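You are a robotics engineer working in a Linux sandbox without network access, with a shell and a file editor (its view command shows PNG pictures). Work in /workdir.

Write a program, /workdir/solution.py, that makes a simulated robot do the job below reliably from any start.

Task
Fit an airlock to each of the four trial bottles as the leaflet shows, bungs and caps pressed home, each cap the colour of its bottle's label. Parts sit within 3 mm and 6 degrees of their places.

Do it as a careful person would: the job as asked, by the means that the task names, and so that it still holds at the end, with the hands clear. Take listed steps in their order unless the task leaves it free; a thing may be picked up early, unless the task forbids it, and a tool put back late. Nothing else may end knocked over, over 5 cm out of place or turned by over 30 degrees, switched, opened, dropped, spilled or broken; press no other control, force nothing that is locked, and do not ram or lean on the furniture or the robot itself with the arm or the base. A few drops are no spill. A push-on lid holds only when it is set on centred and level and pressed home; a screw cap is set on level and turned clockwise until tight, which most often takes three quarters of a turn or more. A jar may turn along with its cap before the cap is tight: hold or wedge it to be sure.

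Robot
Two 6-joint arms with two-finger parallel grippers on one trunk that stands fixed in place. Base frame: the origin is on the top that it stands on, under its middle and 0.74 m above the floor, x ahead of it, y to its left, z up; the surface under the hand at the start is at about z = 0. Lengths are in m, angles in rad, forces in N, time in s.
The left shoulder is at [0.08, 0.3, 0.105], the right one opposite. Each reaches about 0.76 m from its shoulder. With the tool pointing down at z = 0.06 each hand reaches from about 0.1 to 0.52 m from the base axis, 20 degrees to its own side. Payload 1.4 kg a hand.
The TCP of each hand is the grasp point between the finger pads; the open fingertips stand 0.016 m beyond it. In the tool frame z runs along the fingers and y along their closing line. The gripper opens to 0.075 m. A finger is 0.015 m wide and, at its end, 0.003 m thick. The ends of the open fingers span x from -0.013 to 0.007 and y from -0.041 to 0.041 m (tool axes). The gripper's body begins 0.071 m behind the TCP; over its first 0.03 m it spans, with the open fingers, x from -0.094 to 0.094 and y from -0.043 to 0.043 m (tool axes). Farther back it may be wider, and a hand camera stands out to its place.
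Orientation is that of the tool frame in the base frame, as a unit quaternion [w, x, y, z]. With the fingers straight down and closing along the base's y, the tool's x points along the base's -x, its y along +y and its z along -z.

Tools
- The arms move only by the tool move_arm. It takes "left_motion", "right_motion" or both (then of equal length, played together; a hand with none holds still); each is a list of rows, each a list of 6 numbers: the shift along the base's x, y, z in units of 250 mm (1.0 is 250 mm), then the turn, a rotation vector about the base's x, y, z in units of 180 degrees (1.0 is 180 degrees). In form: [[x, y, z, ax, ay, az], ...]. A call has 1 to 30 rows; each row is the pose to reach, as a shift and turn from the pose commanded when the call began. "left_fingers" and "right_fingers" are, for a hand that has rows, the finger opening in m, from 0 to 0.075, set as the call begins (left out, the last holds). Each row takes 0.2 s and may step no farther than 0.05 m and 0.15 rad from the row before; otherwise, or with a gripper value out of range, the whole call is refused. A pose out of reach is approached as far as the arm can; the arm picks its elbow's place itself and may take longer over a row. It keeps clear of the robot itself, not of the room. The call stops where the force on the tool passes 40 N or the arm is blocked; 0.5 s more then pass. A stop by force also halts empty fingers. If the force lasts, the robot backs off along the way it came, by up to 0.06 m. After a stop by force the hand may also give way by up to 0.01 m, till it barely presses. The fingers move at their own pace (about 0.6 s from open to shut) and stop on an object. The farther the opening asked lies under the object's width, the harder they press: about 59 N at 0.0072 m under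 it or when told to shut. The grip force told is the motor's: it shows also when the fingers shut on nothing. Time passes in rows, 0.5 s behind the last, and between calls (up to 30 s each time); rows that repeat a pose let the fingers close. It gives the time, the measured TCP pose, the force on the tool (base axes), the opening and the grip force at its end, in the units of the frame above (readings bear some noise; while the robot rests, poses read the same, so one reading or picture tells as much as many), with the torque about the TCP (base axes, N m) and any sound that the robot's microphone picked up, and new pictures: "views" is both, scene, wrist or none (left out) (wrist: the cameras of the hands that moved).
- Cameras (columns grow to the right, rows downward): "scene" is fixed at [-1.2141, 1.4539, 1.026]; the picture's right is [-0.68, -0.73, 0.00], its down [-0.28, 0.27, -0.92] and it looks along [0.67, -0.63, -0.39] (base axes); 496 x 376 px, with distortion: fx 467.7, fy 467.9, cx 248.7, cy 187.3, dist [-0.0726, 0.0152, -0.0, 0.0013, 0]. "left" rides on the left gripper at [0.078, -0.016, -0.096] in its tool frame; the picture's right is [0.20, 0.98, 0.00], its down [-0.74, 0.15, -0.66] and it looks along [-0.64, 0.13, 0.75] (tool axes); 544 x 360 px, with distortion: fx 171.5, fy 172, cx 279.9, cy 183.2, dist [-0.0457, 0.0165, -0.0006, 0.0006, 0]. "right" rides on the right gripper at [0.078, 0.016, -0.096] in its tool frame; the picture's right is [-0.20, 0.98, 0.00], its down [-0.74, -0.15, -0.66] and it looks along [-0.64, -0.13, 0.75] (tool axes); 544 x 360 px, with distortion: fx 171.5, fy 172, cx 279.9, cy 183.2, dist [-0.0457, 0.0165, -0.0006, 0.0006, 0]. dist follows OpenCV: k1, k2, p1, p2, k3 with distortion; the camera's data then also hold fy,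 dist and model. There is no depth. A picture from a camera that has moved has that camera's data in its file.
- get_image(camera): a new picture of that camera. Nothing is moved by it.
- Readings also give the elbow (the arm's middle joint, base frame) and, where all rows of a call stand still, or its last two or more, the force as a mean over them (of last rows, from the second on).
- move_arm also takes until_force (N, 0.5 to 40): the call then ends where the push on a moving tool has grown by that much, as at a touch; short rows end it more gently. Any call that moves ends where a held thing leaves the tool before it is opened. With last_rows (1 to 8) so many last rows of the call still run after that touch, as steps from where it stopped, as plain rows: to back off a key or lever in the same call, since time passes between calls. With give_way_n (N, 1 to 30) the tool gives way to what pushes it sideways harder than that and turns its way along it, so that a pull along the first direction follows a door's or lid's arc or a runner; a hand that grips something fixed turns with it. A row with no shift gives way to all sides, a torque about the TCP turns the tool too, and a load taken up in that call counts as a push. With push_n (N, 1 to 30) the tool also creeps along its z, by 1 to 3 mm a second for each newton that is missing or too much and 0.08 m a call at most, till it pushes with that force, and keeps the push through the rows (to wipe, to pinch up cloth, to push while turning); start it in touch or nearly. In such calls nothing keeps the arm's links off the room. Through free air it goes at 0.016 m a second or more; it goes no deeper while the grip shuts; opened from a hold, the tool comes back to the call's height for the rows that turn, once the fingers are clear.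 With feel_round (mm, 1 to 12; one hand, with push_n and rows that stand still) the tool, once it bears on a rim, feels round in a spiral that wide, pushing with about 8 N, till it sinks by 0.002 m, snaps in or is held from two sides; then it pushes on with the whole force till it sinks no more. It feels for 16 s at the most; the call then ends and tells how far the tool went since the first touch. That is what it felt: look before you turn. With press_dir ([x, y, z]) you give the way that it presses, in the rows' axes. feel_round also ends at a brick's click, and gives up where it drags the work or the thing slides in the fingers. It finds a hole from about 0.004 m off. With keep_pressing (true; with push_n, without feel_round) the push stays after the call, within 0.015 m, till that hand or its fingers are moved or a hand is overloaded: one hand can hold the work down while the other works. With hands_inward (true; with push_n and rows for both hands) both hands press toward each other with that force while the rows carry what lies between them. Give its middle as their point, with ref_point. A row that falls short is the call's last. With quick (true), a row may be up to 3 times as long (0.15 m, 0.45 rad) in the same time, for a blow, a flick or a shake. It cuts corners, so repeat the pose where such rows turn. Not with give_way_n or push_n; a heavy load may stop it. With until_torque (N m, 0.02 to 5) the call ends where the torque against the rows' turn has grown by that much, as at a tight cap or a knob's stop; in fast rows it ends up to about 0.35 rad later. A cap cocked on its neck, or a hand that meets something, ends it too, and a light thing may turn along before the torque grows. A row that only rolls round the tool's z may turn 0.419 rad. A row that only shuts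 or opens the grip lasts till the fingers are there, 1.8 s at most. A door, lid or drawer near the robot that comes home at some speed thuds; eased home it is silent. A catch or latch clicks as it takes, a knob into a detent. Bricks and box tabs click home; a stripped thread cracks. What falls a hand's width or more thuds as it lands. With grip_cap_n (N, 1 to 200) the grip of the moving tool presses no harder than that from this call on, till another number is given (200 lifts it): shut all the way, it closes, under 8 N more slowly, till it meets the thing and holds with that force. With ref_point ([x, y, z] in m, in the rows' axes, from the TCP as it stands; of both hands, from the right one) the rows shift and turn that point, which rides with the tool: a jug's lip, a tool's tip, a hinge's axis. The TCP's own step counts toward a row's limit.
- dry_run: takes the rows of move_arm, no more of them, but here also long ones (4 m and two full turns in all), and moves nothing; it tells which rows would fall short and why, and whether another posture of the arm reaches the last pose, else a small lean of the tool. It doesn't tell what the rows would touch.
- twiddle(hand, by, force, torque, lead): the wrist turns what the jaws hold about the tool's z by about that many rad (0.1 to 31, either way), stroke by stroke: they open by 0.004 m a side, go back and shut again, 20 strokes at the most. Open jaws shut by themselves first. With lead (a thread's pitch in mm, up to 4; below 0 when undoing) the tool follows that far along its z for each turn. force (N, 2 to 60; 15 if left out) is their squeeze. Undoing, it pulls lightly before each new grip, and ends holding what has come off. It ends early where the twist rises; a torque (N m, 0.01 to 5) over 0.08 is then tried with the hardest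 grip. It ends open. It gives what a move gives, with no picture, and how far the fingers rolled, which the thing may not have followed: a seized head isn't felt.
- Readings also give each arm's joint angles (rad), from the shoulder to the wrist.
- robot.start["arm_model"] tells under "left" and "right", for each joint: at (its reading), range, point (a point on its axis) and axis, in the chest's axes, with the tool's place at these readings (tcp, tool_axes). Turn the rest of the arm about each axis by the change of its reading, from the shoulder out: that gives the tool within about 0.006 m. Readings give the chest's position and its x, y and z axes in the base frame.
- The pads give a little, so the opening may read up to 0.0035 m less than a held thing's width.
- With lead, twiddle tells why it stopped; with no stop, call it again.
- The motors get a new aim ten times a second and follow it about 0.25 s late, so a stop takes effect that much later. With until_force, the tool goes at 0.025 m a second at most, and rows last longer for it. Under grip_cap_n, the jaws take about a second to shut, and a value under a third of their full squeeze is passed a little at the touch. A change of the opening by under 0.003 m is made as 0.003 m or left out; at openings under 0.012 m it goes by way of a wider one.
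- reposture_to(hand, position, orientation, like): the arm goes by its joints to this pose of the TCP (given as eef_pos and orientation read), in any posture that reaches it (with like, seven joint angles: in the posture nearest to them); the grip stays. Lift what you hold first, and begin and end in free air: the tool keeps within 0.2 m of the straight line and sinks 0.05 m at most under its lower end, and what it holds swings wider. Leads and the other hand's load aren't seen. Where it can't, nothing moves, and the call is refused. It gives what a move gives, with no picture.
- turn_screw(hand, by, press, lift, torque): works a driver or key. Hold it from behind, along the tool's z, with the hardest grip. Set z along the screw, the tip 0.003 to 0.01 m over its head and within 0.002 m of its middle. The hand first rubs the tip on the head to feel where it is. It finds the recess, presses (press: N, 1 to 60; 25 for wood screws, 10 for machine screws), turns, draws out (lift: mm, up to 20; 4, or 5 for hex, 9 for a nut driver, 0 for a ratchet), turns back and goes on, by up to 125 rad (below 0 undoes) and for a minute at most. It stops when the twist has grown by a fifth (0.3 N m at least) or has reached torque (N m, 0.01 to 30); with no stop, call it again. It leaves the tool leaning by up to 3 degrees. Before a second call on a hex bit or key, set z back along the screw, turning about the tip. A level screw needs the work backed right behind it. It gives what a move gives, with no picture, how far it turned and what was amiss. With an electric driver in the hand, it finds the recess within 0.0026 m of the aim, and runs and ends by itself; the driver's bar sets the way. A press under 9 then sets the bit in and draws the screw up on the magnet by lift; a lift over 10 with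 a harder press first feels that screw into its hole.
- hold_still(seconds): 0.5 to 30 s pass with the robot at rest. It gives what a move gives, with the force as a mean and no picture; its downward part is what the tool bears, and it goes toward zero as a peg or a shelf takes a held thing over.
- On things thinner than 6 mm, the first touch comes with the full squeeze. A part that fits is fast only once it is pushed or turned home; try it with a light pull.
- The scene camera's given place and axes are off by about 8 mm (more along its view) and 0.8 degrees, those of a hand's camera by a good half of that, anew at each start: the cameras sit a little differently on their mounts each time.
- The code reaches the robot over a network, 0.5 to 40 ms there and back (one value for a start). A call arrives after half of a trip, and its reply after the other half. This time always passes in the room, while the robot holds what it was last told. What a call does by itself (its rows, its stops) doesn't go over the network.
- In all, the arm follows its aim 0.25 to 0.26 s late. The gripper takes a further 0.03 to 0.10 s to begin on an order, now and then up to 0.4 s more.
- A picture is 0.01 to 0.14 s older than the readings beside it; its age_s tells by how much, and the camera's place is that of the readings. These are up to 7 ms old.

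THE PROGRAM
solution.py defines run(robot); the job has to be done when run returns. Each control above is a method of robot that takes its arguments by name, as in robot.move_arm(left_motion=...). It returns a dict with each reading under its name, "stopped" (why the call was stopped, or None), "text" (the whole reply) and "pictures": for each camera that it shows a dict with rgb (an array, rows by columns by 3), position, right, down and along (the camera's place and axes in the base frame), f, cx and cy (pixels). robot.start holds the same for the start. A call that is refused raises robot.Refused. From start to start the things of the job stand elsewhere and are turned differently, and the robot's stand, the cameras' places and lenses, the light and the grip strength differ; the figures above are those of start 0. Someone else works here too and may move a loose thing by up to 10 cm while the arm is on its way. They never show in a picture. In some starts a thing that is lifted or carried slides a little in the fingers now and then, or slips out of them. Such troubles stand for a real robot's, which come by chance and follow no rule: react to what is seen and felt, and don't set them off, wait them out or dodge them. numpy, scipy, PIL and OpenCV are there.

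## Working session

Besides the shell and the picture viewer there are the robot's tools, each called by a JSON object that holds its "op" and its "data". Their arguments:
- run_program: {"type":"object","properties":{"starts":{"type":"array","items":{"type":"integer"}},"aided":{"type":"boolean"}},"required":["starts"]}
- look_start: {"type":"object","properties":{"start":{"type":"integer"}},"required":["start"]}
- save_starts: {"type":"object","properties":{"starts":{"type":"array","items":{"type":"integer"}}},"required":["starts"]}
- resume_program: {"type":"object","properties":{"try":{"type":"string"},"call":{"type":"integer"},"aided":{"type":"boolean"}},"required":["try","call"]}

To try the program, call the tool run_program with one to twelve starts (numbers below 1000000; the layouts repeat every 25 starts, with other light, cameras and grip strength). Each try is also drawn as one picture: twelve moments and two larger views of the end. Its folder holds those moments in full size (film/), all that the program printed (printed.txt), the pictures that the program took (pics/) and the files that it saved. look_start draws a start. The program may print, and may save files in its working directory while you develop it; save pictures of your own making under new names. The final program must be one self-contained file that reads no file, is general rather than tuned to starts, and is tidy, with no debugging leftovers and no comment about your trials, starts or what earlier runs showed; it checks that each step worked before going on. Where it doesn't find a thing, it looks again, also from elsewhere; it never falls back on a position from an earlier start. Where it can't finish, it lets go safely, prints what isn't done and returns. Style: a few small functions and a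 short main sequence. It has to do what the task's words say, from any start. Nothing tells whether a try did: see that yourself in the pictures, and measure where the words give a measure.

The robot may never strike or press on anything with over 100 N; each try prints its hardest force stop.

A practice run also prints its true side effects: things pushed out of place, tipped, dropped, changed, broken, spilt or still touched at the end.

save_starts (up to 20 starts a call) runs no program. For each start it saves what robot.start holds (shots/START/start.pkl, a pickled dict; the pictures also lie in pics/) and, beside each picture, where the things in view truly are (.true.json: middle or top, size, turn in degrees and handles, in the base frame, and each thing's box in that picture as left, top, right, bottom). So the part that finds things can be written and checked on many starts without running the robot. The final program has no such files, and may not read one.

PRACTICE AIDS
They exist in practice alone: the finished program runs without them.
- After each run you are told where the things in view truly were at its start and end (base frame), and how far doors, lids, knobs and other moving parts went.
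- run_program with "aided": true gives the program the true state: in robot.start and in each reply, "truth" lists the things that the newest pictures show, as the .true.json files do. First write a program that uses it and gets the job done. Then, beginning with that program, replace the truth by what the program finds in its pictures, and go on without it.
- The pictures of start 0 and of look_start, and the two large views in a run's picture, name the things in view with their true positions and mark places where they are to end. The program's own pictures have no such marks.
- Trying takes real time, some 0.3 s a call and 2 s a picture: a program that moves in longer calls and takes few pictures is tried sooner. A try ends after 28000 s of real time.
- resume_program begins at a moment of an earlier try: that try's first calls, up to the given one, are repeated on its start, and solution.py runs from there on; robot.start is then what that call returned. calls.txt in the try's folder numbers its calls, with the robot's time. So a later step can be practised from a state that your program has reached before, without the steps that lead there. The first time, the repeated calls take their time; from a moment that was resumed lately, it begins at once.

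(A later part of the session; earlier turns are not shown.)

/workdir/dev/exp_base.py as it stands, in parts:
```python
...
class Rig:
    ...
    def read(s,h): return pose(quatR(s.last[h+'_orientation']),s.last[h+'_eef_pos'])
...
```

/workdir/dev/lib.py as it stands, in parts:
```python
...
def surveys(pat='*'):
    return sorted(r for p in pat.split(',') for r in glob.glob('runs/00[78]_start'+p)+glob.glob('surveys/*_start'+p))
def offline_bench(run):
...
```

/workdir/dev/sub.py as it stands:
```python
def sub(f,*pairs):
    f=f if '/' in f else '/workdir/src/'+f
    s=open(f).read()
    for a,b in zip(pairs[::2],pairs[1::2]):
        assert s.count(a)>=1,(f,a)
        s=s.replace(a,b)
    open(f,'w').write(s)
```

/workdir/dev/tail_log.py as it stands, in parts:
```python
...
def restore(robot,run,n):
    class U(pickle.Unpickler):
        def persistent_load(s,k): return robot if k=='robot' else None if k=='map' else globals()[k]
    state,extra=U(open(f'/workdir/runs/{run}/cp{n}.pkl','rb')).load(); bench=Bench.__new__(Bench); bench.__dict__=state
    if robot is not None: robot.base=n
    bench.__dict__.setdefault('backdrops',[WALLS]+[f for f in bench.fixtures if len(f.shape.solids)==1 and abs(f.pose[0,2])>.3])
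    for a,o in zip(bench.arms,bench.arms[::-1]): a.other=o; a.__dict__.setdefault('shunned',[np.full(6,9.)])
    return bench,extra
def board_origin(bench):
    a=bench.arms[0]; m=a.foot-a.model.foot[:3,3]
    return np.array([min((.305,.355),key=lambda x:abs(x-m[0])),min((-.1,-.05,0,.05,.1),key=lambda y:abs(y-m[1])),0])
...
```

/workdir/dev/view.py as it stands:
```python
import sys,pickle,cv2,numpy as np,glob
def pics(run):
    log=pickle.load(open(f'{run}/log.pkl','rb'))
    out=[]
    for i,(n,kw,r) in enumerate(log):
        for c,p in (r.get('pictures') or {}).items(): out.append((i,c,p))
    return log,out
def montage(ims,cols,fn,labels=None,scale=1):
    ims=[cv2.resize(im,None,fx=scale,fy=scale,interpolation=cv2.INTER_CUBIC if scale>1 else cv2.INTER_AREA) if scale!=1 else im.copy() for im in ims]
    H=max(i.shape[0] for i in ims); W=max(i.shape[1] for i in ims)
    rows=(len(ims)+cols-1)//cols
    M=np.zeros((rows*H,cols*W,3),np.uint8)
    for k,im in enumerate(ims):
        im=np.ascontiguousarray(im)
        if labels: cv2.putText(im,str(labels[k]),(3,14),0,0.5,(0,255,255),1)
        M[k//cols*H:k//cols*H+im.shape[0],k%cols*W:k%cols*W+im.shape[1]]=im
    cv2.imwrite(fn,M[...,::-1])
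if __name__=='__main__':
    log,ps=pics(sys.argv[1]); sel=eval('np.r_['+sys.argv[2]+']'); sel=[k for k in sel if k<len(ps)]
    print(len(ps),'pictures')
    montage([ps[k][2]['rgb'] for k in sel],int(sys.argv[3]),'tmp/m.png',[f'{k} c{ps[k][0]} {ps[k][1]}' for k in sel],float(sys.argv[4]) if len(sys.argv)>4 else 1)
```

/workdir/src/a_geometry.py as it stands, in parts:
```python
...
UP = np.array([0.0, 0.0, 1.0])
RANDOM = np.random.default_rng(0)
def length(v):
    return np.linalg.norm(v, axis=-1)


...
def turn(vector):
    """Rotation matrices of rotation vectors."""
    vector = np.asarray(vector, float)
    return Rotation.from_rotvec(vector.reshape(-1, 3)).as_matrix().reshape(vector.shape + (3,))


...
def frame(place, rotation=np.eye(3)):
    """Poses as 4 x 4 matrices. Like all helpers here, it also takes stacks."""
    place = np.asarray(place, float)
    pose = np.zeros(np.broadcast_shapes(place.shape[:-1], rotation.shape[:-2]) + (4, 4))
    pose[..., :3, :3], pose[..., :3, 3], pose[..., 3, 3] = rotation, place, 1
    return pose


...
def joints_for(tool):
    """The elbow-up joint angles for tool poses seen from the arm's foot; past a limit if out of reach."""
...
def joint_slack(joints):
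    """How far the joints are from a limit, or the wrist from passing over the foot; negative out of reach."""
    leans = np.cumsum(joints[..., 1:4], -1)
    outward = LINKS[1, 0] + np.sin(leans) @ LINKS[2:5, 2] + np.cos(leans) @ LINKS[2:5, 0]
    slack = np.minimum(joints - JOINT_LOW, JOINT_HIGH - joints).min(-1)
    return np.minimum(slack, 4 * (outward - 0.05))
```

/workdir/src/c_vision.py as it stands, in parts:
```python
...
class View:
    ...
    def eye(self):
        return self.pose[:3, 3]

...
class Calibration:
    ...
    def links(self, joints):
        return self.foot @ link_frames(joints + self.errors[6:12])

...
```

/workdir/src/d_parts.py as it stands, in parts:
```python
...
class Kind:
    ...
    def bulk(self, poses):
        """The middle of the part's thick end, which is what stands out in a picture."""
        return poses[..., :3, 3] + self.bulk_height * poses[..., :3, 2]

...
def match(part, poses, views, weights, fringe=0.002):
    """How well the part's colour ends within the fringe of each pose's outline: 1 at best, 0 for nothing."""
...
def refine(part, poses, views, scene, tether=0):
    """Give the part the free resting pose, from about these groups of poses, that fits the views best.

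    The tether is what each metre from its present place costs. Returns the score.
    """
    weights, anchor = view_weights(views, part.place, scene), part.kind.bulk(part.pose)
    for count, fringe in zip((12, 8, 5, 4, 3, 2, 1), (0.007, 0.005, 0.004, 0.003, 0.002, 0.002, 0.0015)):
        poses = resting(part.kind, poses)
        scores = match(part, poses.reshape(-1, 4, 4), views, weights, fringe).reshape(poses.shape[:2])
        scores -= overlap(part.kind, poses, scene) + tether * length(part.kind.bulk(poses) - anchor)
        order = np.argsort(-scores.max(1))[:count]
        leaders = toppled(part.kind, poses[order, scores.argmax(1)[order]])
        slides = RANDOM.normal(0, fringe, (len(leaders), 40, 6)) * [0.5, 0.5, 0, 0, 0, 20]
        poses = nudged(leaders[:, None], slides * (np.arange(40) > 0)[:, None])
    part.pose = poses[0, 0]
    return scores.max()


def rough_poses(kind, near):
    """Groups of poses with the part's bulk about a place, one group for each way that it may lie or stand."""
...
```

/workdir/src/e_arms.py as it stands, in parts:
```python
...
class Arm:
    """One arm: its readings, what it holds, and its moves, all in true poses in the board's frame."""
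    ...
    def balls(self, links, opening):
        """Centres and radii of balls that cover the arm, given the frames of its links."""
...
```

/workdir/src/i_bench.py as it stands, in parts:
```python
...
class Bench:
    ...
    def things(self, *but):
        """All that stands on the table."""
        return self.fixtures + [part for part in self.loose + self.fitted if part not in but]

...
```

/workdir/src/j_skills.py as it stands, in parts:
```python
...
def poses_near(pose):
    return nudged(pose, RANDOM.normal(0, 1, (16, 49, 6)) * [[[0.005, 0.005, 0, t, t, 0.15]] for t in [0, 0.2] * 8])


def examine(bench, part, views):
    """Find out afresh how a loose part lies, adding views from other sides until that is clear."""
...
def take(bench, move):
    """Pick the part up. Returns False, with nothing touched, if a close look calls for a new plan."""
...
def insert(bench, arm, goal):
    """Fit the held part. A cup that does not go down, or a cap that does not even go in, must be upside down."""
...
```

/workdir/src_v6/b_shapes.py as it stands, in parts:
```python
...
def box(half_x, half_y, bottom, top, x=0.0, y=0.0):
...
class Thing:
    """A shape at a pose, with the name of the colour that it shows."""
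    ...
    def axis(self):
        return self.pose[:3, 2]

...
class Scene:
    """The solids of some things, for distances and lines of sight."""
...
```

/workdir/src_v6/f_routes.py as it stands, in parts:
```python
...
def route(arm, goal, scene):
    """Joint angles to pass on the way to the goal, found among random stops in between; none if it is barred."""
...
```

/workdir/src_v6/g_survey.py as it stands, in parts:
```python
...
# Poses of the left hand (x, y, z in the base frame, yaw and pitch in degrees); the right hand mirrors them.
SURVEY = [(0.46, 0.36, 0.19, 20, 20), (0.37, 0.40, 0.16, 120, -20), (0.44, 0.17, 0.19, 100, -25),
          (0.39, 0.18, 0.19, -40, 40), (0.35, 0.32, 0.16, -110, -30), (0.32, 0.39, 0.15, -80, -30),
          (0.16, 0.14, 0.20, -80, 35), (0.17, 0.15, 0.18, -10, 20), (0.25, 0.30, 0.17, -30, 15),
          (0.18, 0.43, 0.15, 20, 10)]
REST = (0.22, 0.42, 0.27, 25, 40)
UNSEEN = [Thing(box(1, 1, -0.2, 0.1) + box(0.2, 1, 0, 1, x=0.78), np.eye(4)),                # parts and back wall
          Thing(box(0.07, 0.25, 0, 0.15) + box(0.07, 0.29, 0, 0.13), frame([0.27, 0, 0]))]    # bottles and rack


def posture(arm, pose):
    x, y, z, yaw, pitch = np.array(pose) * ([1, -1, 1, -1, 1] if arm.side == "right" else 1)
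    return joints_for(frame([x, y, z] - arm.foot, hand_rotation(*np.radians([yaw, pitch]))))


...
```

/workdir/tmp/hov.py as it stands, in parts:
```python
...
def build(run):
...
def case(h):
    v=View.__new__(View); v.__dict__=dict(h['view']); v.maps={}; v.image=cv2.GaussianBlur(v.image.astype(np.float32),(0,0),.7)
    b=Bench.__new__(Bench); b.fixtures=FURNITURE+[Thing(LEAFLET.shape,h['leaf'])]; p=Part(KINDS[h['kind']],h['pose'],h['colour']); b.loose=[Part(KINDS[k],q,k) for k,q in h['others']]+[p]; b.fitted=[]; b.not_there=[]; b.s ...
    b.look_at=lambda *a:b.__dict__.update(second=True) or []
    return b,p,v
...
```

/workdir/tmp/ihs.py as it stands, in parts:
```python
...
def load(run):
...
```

```bash
cd /workdir && cat > tmp/hov4.py <<'E'
import sys; sys.path.insert(0,'tmp')
from hov import *
import lib
def one(run):
    cv2.setNumThreads(1); out=[]
    for h in build(run):
        if h['kind'] not in KS or length(h['pose'][:3,3]-h['true'])>.012: continue
        b,p,v=case(h); others=Scene(b.things(p)); k=p.kind; old=p.pose
        good=refine0(p,poses_near(old),[v],others,tether=0)
        r=copy(p); t=time.process_time(); rival=lib.refine(r,lib.rough_poses(k,k.bulk(old)+np.r_[RANDOM.normal(0,.003,2),0]),[v],others,tether=0)
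        out.append((h['run'],h['n'],k.name,h['tilt']>30,good-rival,r.axis@p.axis,time.process_time()-t))
    return out
refine0=refine; KS=sys.argv[2].split()
if __name__=='__main__':
    from multiprocessing import Pool
    for code in sys.argv[3:]:
        exec(code,lib.__dict__)
        R=sum(Pool(2).map(one,sorted(r for p in sys.argv[1].split(',') for r in glob.glob(f'runs/{p}*'))),[])
        print(code[:150],'t %.2f'%np.mean([r[6] for r in R]))
        for key in sorted({r[2:4] for r in R}):
            Q=[r for r in R if r[2:4]==key]; print('  ',key,len(Q),'worse',sum(r[4]>.04 for r in Q),'better',sum(r[4]<-.02 for r in Q),'other axis',sum((r[5] if key[0]!='cup' else abs(r[5]))<.9 for r in Q))
E
python3 tmp/hov4.py 029,032,036 'bung' '' "patch('refine','(12, 8, 5, 4, 3, 2, 1)','(24, 16, 10, 6, 4, 2, 1)')" "patch('refine','(12, 8, 5, 4, 3, 2, 1)','(34, 20, 10, 6, 4, 2, 1)')" "patch('refine','order = np.argsort(-scores.max(1))','order = np.argsort(-scores.max(1) - 30 * (fringe - 0.0015) * (np.abs(poses[:, 0, 2, 2]) > 0.99))')"
```

```text
 t 0.08
   ('bung', False) 104 worse 1 better 2 other axis 7
   ('bung', True) 42 worse 5 better 0 other axis 1
patch('refine','(12, 8, 5, 4, 3, 2, 1)','(24, 16, 10, 6, 4, 2, 1)') t 0.11
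   ('bung', False) 104 worse 1 better 2 other axis 8
   ('bung', True) 42 worse 0 better 0 other axis 0
patch('refine','(12, 8, 5, 4, 3, 2, 1)','(34, 20, 10, 6, 4, 2, 1)') t 0.13
   ('bung', False) 104 worse 1 better 3 other axis 7
   ('bung', True) 42 worse 1 better 0 other axis 0
patch('refine','order = np.argsort(-scores.max(1))','order = np.argsort(-scores.max(1) - 30 * (fringe - 0.0015) * (np.abs(poses[:, 0, 2, 2]) > 0.99))' t 0.09
   ('bung', False) 104 worse 0 better 3 other axis 4
   ('bung', True) 42 worse 4 better 0 other axis 1
```

```bash
cd /workdir && export PYTHONPATH=dev:$PYTHONPATH && python3 - <<'E'
from sub import sub
sub('d_parts.py','''    for count, fringe in zip((12, 8, 5, 4, 3, 2, 1), (0.007''','''    for count, fringe in zip((24, 16, 10, 6, 4, 2, 1), (0.007''',
'''        order = np.argsort(-scores.max(1))[:count]
''','''        head_start = 30 * (fringe - 0.0015) * (np.abs(poses[:, 0, 2, 2]) > 0.99)    # upright poses are few
        order = np.argsort(-scores.max(1) - head_start)[:count]
''')
E
python3 tmp/hov4.py 029,032,036 'bung body cup cap' ''; python3 tmp/hov3.py 032,036;  (time python3 tmp/det.py '*' > tmp/det_new.txt) 2>&1 | grep real; cut -c1-200 tmp/det_new.txt | sed 's/leaf -\?[0-9]* //; s/ghost \([a-z]*\) \(0.[0-9]*\)\[[^]]*\]/g\2/g'
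```

```text
 t 0.10
   ('body', False) 36 worse 0 better 0 other axis 0
   ('body', True) 109 worse 0 better 0 other axis 0
   ('bung', False) 104 worse 3 better 2 other axis 7
   ('bung', True) 42 worse 0 better 1 other axis 0
   ('cap', False) 140 worse 4 better 0 other axis 0
   ('cup', False) 125 worse 1 better 11 other axis 2
   ('cup', True) 34 worse 0 better 3 other axis 0
('body', True, 0) 70 missed 0 wrong-good [-0.3 -0.2 -0.1 -0.1]
('bung', False, 0) 71 missed 0 wrong-good [-0.4 -0.3 -0.3 -0. ]
('bung', False, 1) 71 missed 1 wrong-good [-0.3 -0.2 -0.1  0. ] 107/112:0.58/0.56/0.56
('bung', True, 0) 26 missed 1 wrong-good [-0.3 -0.2 -0.2 -0.1] 109/142:0.68/0.63/0.63
('bung', True, 1) 26 missed 0 wrong-good [-0.4 -0.3 -0.2 -0.2]
('bung', True, 2) 26 missed 1 wrong-good [-0.3 -0.3 -0.1 -0.1] 109/142:0.68/0.63/0.63
real	4m58.664s
100 26s min 0.68 0.64 0.65 0.51 g0.28 g0.22
101 24s min 0.72 0.44 0.43 0.56 cup [ 159. -365.   28.] e1 t0/171; g0.23
103 24s min 0.79 0.63 0.64 0.70 g0.26 g0.20
105 24s min 0.71 0.33 0.64 0.62 body [  5. 257.  37.] e5 t56/57; g0.35
102 24s min 0.69 0.47 0.62 0.58 g0.25 g0.24
104 25s min 0.77 0.52 0.46 0.63 g0.23
106 23s min 0.73 0.58 0.61 0.63 g0.23 g0.23
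107 25s min 0.41 0.46 0.44 0.51 g0.22
108 24s min 0.72 0.42 0.48 0.60 red [  40. -365.   17.] e5 t0/0; g0.29 g0.22
109 23s min 0.75 0.61 0.61 0.57 g0.28 g0.31
110 23s min 0.57 0.49 0.57 0.48 g0.27 g0.22
111 23s min 0.67 0.52 0.59 0.62 g0.33 g0.24
112 23s min 0.63 0.49 0.70 0.65 g0.34 g0.23
113 28s min 0.68 0.40 0.53 0.56 g0.20
114 22s min 0.69 0.49 0.54 0.54 g0.28 g0.28
115 21s min 0.73 0.48 0.57 0.65 g0.27 g0.22
116 21s min 0.62 0.51 0.63 0.52 g0.36 g0.21
117 22s min 0.72 0.47 0.55 0.57 g0.21 g0.22
118 21s min 0.70 0.40 0.62 0.72 g0.27 g0.29
119 23s min 0.67 0.64 0.68 0.56 g0.26 g0.24
120 23s min 0.74 0.51 0.56 0.68 g0.25
121 23s min 0.70 0.52 0.55 0.69 g0.21 g0.25
122 22s min 0.75 0.54 0.41 0.50 cup [-126. -303.   28.] e5 t0/180; cup [  67. -378.   28.] e5 t0/180; cup [ -33. -244.   28.] e5 t0/180; red [  79. -220.   17.] e5 t0/0; blue [ 149. -379.   14
123 23s min 0.69 0.52 0.67 0.51 g0.28 g0.26
124 23s min 0.70 0.56 0.69 0.48 g0.21 g0.21
```

```bash
cd /workdir && python3 - <<'E'
import pickle,glob,re,numpy as np
np.set_printoptions(precision=3,suppress=True,linewidth=200)
for run in sorted(glob.glob('/workdir/runs/0[23]*_start*')):
    try: log=pickle.load(open(run+'/log.pkl','rb'))
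    except Exception: continue
    s=[(i,k) for i,(n,kw,r) in enumerate(log) for k in r if 'leant' in k]
    if s: print(run[-12:],s)
log=pickle.load(open('runs/036_start120/log.pkl','rb'))
for i in range(26,40):
    n,kw,r=log[i]
    if n=='move_arm': print(i,len(kw.get('right_motion',[])),np.array(r['right_eef_pos']),np.array(r['right_joint angles']),r['right_wrist_force'],r['stopped'],[k for k in r if not re.match('(left|right)[_ ]|time|text|pictures|stopped|truth|chest|head',k)])
    else: print(i,n)
E
head -8 runs/036_start120/trace.txt; grep -l "fell short" runs/029*/trace.txt runs/03*/trace.txt
```

```text
022_start120 [(32, 'the right forearm leant on something, up to 17 N'), (34, 'the right forearm leant on something, up to 11 N')]
028_start120 [(32, 'the right forearm leant on something, up to 19 N'), (34, 'the right forearm leant on something, up to 12 N')]
036_start120 [(32, 'the right forearm leant on something, up to 15 N'), (34, 'the right forearm leant on something, up to 11 N')]
26 get_image
27 0 [ 0.394 -0.297  0.127] [0.007 0.442 0.    1.281 1.443 1.567 0.007] [0.4, -0.3, -0.1] None []
28 get_image
29 3 [ 0.394 -0.298  0.175] [0.005 0.326 0.    1.229 1.464 1.567 0.007] [-3.7, 0.3, -2.0] None []
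30 6 [ 0.458 -0.357  0.192] [-0.134  0.41   0.     1.054  1.337  1.641  0.195] [-3.0, 1.2, -2.1] None []
31 get_image
32 24 [ 0.382 -0.385  0.166] [-0.555  0.19   0.     1.552  1.395  1.225  1.47 ] [3.8, 3.4, 1.3] None ['the right forearm leant on something, up to 15 N']
33 get_image
34 11 [ 0.427 -0.189  0.185] [0.01  0.278 0.    1.403 1.391 1.143 1.845] [0.0, 0.9, -0.4] None ['the right forearm leant on something, up to 11 N']
35 get_image
36 30 [ 0.391 -0.179  0.188] [ 0.26  -0.096  0.     1.761  0.843  1.295 -0.316] [1.6, 0.7, 1.1] None []
37 3 [ 0.392 -0.178  0.189] [ 0.267 -0.101  0.     1.768  0.833  1.3   -0.339] [0.3, -0.5, 0.0] None []
38 get_image
39 13 [ 0.407 -0.282  0.225] [ 0.297 -0.082  0.     1.651  1.044  1.857 -1.061] [-0.2, -0.4, 0.0] None []
c32 t57 TROUBLE the right arm was held up: it fell short
c34 t60 TROUBLE the right arm was held up: it fell short
c56 t95   end 1.89 [ 197.9 -363.8   10.9] [ 1.   0.1 -0. ]
c56 t95   end 2.17 [-117.1 -334.1   28. ] [-0. -0.  1.]
c56 t95   end 2.34 [-148.7 -197.1   28. ] [-0. -0.  1.]
c56 t95   end 2.58 [  40.9 -292.2   28. ] [-0. -0.  1.]
c56 t95   missing 22 ['body']
c56 t95   missing 22 []
runs/029_start107/trace.txt
runs/032_start109/trace.txt
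runs/032_start121/trace.txt
runs/036_start120/trace.txt
```

```bash
cd /workdir && python3 - <<'E'
import sys; sys.path.insert(0,'dev')
from lib import *
log=pickle.load(open('runs/036_start120/log.pkl','rb'))
for i in (30,32,34): print(log[i][2]['right_elbow'], log[i][2]['right_eef_pos'])
print([ (t['name'],t['centre']) for t in log[0][2]['truth'] if not any(k in t['name'] for k in('cup','cap','bung','body'))])
ims=[log[0][2]['pictures']['scene']['rgb']]+[log[i][2]['pictures']['right']['rgb'] for i in (28,31,33)]
ims=[cv2.resize(im,(744,520),interpolation=cv2.INTER_CUBIC) for im in ims]
cv2.imwrite('tmp/m.png',np.vstack([np.hstack(ims[:2]),np.hstack(ims[2:])])[...,::-1])
E
ls runs/036_start120/film
```

```text
[0.184, -0.3171, 0.347] [0.4581, -0.3571, 0.1917]
[0.1189, -0.3369, 0.3639] [0.3819, -0.3849, 0.1659]
[0.1519, -0.299, 0.359] [0.4275, -0.1885, 0.1848]
[]
00_0s.png
01_39s.png
02_93s.png
03_156s.png
04_249s.png
05_348s.png
06_543s.png
07_746s.png
08_923s.png
09_1079s.png
10_1327s.png
11_1503s.pngTraceback (most recent call last):
  File "<stdin>", line 6, in <module>
KeyError: 'right'
```

View /workdir/tmp/m.png

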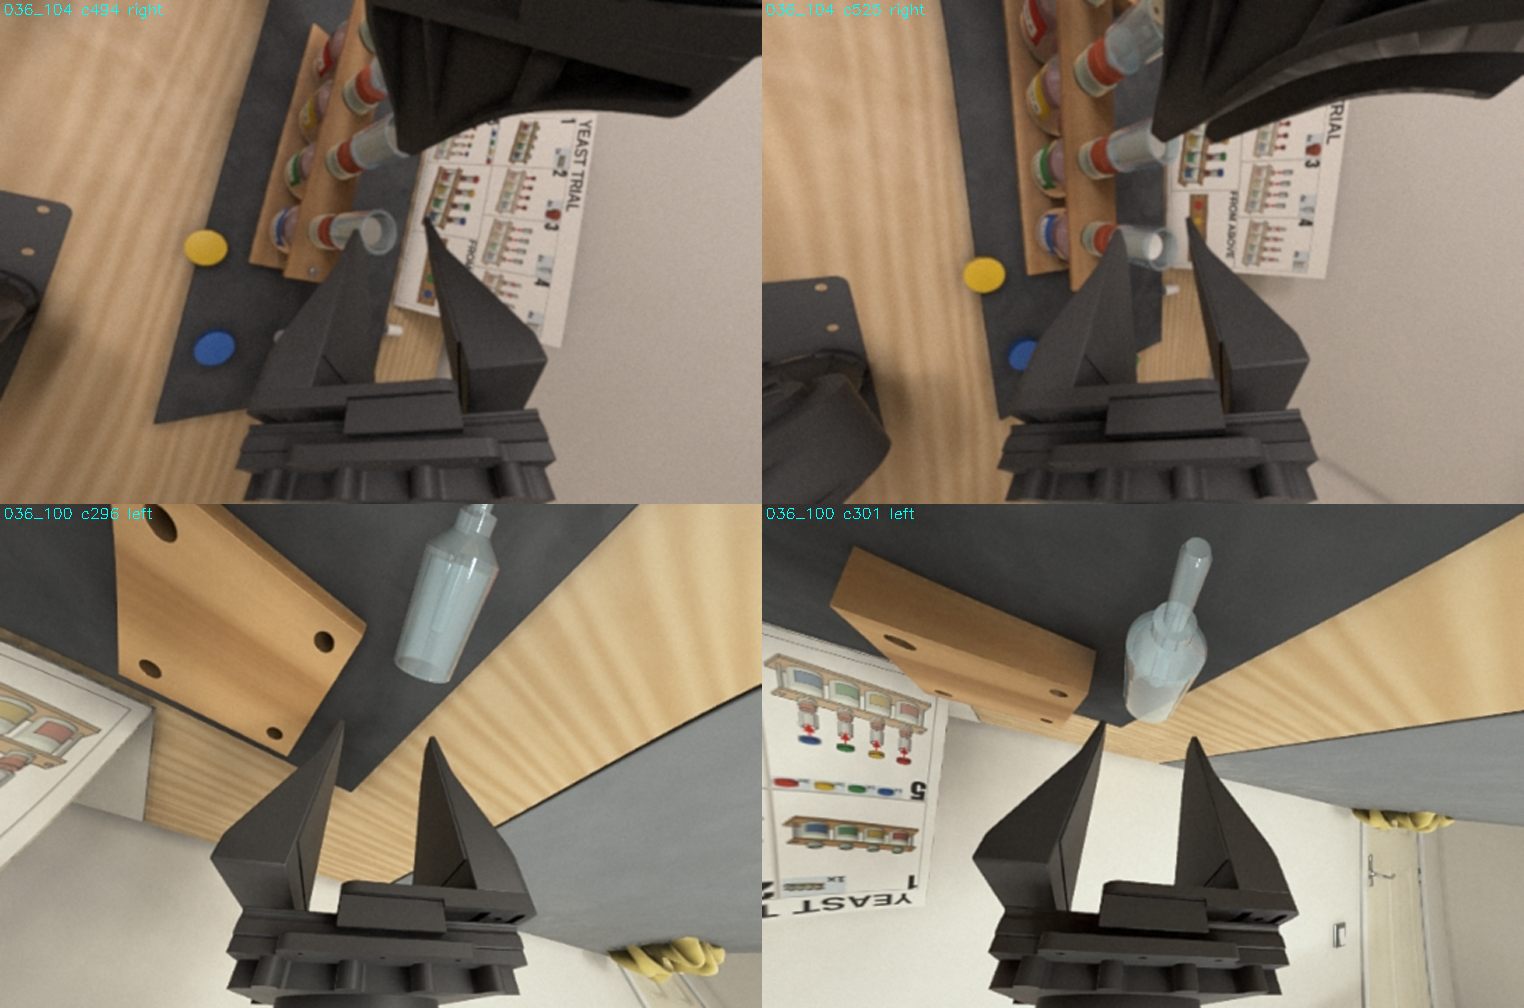

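```bash
cd /workdir && python3 - <<'E'
import sys; sys.path.insert(0,'dev')
from lib import *
log=pickle.load(open('runs/036_start120/log.pkl','rb'))
ims=[log[0][2]['pictures']['scene']['rgb']]+[log[i][2]['pictures']['right']['rgb'] for i in (31,33,35)]
ims=[cv2.resize(im,(744,520),interpolation=cv2.INTER_CUBIC) for im in ims]
cv2.imwrite('tmp/m.png',np.vstack([np.hstack(ims[:2]),np.hstack(ims[2:])])[...,::-1])
E
```

```text
(no output)
```

View /workdir/tmp/m.png

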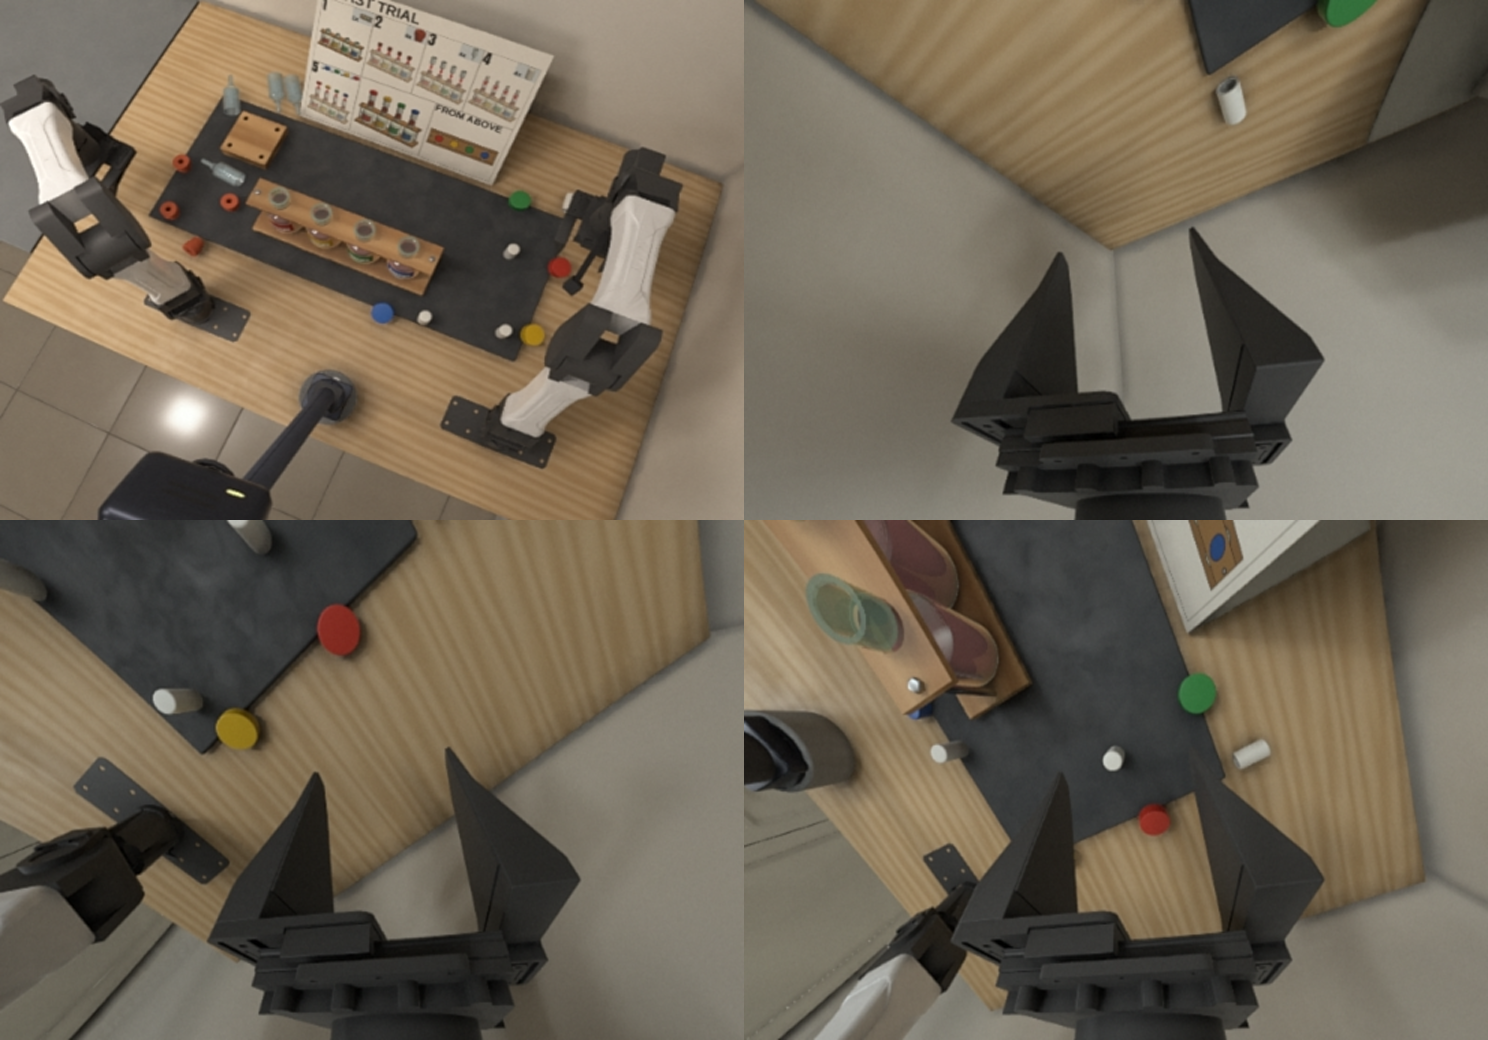

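```bash
cd /workdir && cat > tmp/wall.py <<'E'
import sys; sys.path.insert(0,'dev')
from lib import *
exec(open('dev/tail_log.py').read())
log=pickle.load(open('runs/036_start120/log.pkl','rb')); B,_=restore(None,'036_start120',56); a=B.arms[1]; o=board_origin(B); print('origin',o)
a.take(log[32][2]); a.take(log[32][2]); c,r=a.balls(a.model.links(a.joints),.075); i=np.argmin(c[:,1]-r); print('contact: board y',(c[:,1]-r).min().round(3),'ball',i,c[i]*1000,r[i])
class R: start=log[0][2]
a=Arm(R,'right')
for p in SURVEY+[REST]:
    c,r=a.balls(a.model.links(posture(a,p)),.075); print(p,'min y %.0f'%((c[:,1]-r).min()*1000),'max x %.0f'%((c[:,0]+r).max()*1000),'min z %.0f'%((c[:,2]-r).min()*1000))
import collections
print(collections.Counter(tuple(board_origin(offline_bench(s))[:2]) for s in surveys('*')))
E
python3 tmp/wall.py; cat tmp/survey_opt.py | head -50
```

```text
origin [0.4 0.1 0. ]
contact: board y -0.647 ball 7 [  21.  -602.7  311.2] 0.044
(0.46, 0.36, 0.19, 20, 20) min y -445 max x 551 min z 175
(0.37, 0.4, 0.16, 120, -20) min y -567 max x 431 min z 145
(0.44, 0.17, 0.19, 100, -25) min y -352 max x 530 min z 175
(0.39, 0.18, 0.19, -40, 40) min y -361 max x 454 min z 176
(0.35, 0.32, 0.16, -110, -30) min y -369 max x 414 min z 145
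(0.32, 0.39, 0.15, -80, -30) min y -430 max x 450 min z 135
(0.16, 0.14, 0.2, -80, 35) min y -457 max x 235 min z 186
(0.17, 0.15, 0.18, -10, 20) min y -428 max x 246 min z 165
(0.25, 0.3, 0.17, -30, 15) min y -368 max x 358 min z 155
(0.18, 0.43, 0.15, 20, 10) min y -525 max x 283 min z 135
(0.22, 0.42, 0.27, 25, 40) min y -493 max x 274 min z 222
Counter({(np.float64(0.355), np.float64(0.05)): 11, (np.float64(0.355), np.float64(-0.05)): 7, (np.float64(0.355), np.float64(0.0)): 3, (np.float64(0.305), np.float64(-0.05)): 2, (np.float64(0.305), np.float64(0.0)): 1, (np.float64(0.355), np.float64(0.1)): 1})
import sys; sys.path.insert(0,'dev')
from lib import *
rng=np.random.default_rng(0)
class FR: start=pickle.load(open('shots/2/start.pkl','rb'))
FR.get_image=lambda s,camera: FR.start
arm=Arm(FR(),'left'); v0=arm.look(); S=Scene(FURNITURE)
boards=[(.355,0),(.305,.05),(.305,-.05),(.355,.05),(.355,-.05)]
def setb(b): arm.model.rough_foot=frame([.06-b[0],.3-b[1],0])
N=6000
par=np.c_[rng.uniform(.12,.5,N),rng.uniform(.12,.5,N),rng.uniform(.15,.27,N),rng.uniform(-130,130,N),rng.uniform(-30,50,N)]
par=np.c_[par[:,:3].round(2),(par[:,3:]/10).round()*10]
q=joints_for(frame(par[:,:3]-[.06,.3,0],hand_rotation(*np.radians(par[:,3:]).T))); ok=joint_slack(q)>.12; par,q=par[ok],q[ok]
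ok=np.ones(len(q),bool); SS=Scene(FURNITURE+[Thing(box(1,1,0,.1),np.eye(4))])
for b in boards:
    setb(b); ok&=arm.clearance(q,SS,.075)>.02
    c,r=arm.balls(q,.075); ok&=((c[...,1]+b[1]-r).min(1)>.03)
ok&=np.hypot(par[:,0]-.06,par[:,1]-.3)>.17
par,q=par[ok][:500],q[ok][:500]; print(len(q))
def jac(f,q):
    m=arm.model; T=f(q); out=[]
    for e in np.eye(18)*1e-5:
        m.errors=e; out.append(step_between(T,f(q))/1e-5)
    m.errors=np.zeros(18); return np.moveaxis(np.array(out),0,1)
gx,gy=np.meshgrid(np.arange(.1,.62,.03),np.arange(-.02,.56,.03))
H=[];Cv=[];JW=[]
for b in boards[:3]:
    setb(b); Jc=jac(arm.model.camera,q); h=[];cv=[]
    cells=np.c_[gx.ravel()-b[0],gy.ravel()-b[1],np.full(gx.size,.025)]; cells=cells[S.gaps(cells)>.012]; cells=cells[(cells[:,0]<.17)|(cells[:,1]>.23)]
    for i in range(len(q)):
        v0.pose=arm.model.camera(q[i]); W=np.zeros((6,6))
        for t in [MAT,RACK]:
            P,u,n,g=outline(v0,t,S); s=np.c_[g,np.cross(P-v0.eye,g)]; W+=s.T@s*.7
        W=softened(W,np.zeros(6),PLAY)[0]; h.append(Jc[i]@W@Jc[i].T)
        d=cells-v0.eye; cv.append((v0.shows(v0.project(cells))&~S.hides(v0.eye,cells))*ramp(length(d),.45,.25)*ramp(-unit(d)[:,2],.3,.6))
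    H.append(np.array(h)); Cv.append(np.array(cv))
    M=400; wp=np.r_[np.c_[rng.uniform(-.2,.2,M),rng.uniform(.05,.45,M),np.full(M,.02)],NECKS[rng.integers(0,4,M)]+[0,0,.05]]
    wq=arm.model.joints(frame(wp,hand_rotation(np.r_[rng.uniform(-2,2,M),rng.uniform(-1.3,0,M)],np.r_[rng.uniform(-.5,.7,M),rng.uniform(.5,1.3,M)]))); wq=wq[joint_slack(wq)>.05]
    Jw=jac(arm.model.tool,wq)[:,:,:3]; JW.append((Jw@Jw.swapaxes(1,2)).mean(0))
def cost(sel,show=False):
    e=np.mean([np.sqrt(np.trace(np.linalg.solve(h[sel].sum(0)+np.diag(ERROR_SPREAD**-2),j))) for h,j in zip(H,JW)])*1000
    c=np.mean([np.mean(np.exp(-c[sel].sum(0))) for c in Cv]); z=np.mean([np.mean(c[sel].sum(0)<.8) for c in Cv])
    if show: print('err mm',e,'cover',c,z)
    return e+6*c+4*z
for n in(7,9):
    sel=list(rng.choice(len(q),n))
    for it in range(4*n):
        k=it%n; sel[k]=int(np.argmin([cost(sel[:k]+[i]+sel[k+1:]) for i in range(len(q))]))
    cost(sel,1); sel.sort(key=lambda i:q[i,5]); print(np.c_[par[sel],np.degrees(q[sel]).round()])
```

```bash
cd /workdir && export PYTHONPATH=dev:$PYTHONPATH && python3 - <<'E'
from sub import sub
sub('g_survey.py','(0.37, 0.40, 0.16, 120, -20)','(0.37, 0.33, 0.16, 120, -20)','(0.18, 0.43, 0.15, 20, 10)','(0.18, 0.40, 0.15, 20, 10)',
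'''UNSEEN = [Thing(box(1, 1, -0.2, 0.1) + box(0.2, 1, 0, 1, x=0.78), np.eye(4)),                # parts and back wall
          Thing(box(0.07, 0.25, 0, 0.15) + box(0.07, 0.29, 0, 0.13), frame([0.27, 0, 0]))]    # bottles and rack
''','''UNSEEN = [Thing(box(1, 1, -0.2, 0.1), np.eye(4)),                                            # table and parts
          Thing(box(0.2, 1, 0, 1, x=0.78) + box(1, 0.2, 0, 1, y=-0.73), np.eye(4)),           # walls
          Thing(box(0.07, 0.25, 0, 0.15) + box(0.07, 0.29, 0, 0.13), frame([0.27, 0, 0]))]    # bottles and rack
''')
E
python3 - <<'E'
import sys; sys.path.insert(0,'/workdir/dev')
from lib import *
class R: start=pickle.load(open('/workdir/shots/20/start.pkl','rb'))
for side in('left','right'):
    a=Arm(R,side); a.joints=joints_for(frame(a.reading[:3,3]+.05*UP,turn([0,-.15,0])@a.reading[:3,:3])); out=[]
    for p in SURVEY+[REST]:
        q=posture(a,p); st=route(a,q,Scene(UNSEEN)); L=np.concatenate([np.linspace(x,y,30) for x,y in zip([a.joints]+st,st)]); c,r=a.balls(a.model.links(L),.075)
        out.append(f'{len(st)}/{joint_slack(q):.2f}/{(np.abs(c[...,1])+r).max()*1000:.0f}'); a.joints=q
    print(side,*out)
E
cp -r src src_v7; dev/build.sh dev/tail_log.py dev/trace.py && python3 -c "import solution"
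```

```text
left 1/0.20/627 1/0.22/486 1/0.15/486 1/0.71/361 2/0.25/377 2/0.14/430 2/0.32/457 1/0.14/457 2/0.19/428 1/0.17/490 1/0.22/497
right 1/0.20/445 1/0.22/486 1/0.15/486 1/0.71/361 2/0.25/379 2/0.14/439 2/0.32/457 1/0.14/457 2/0.19/428 1/0.17/490 1/0.22/497
```

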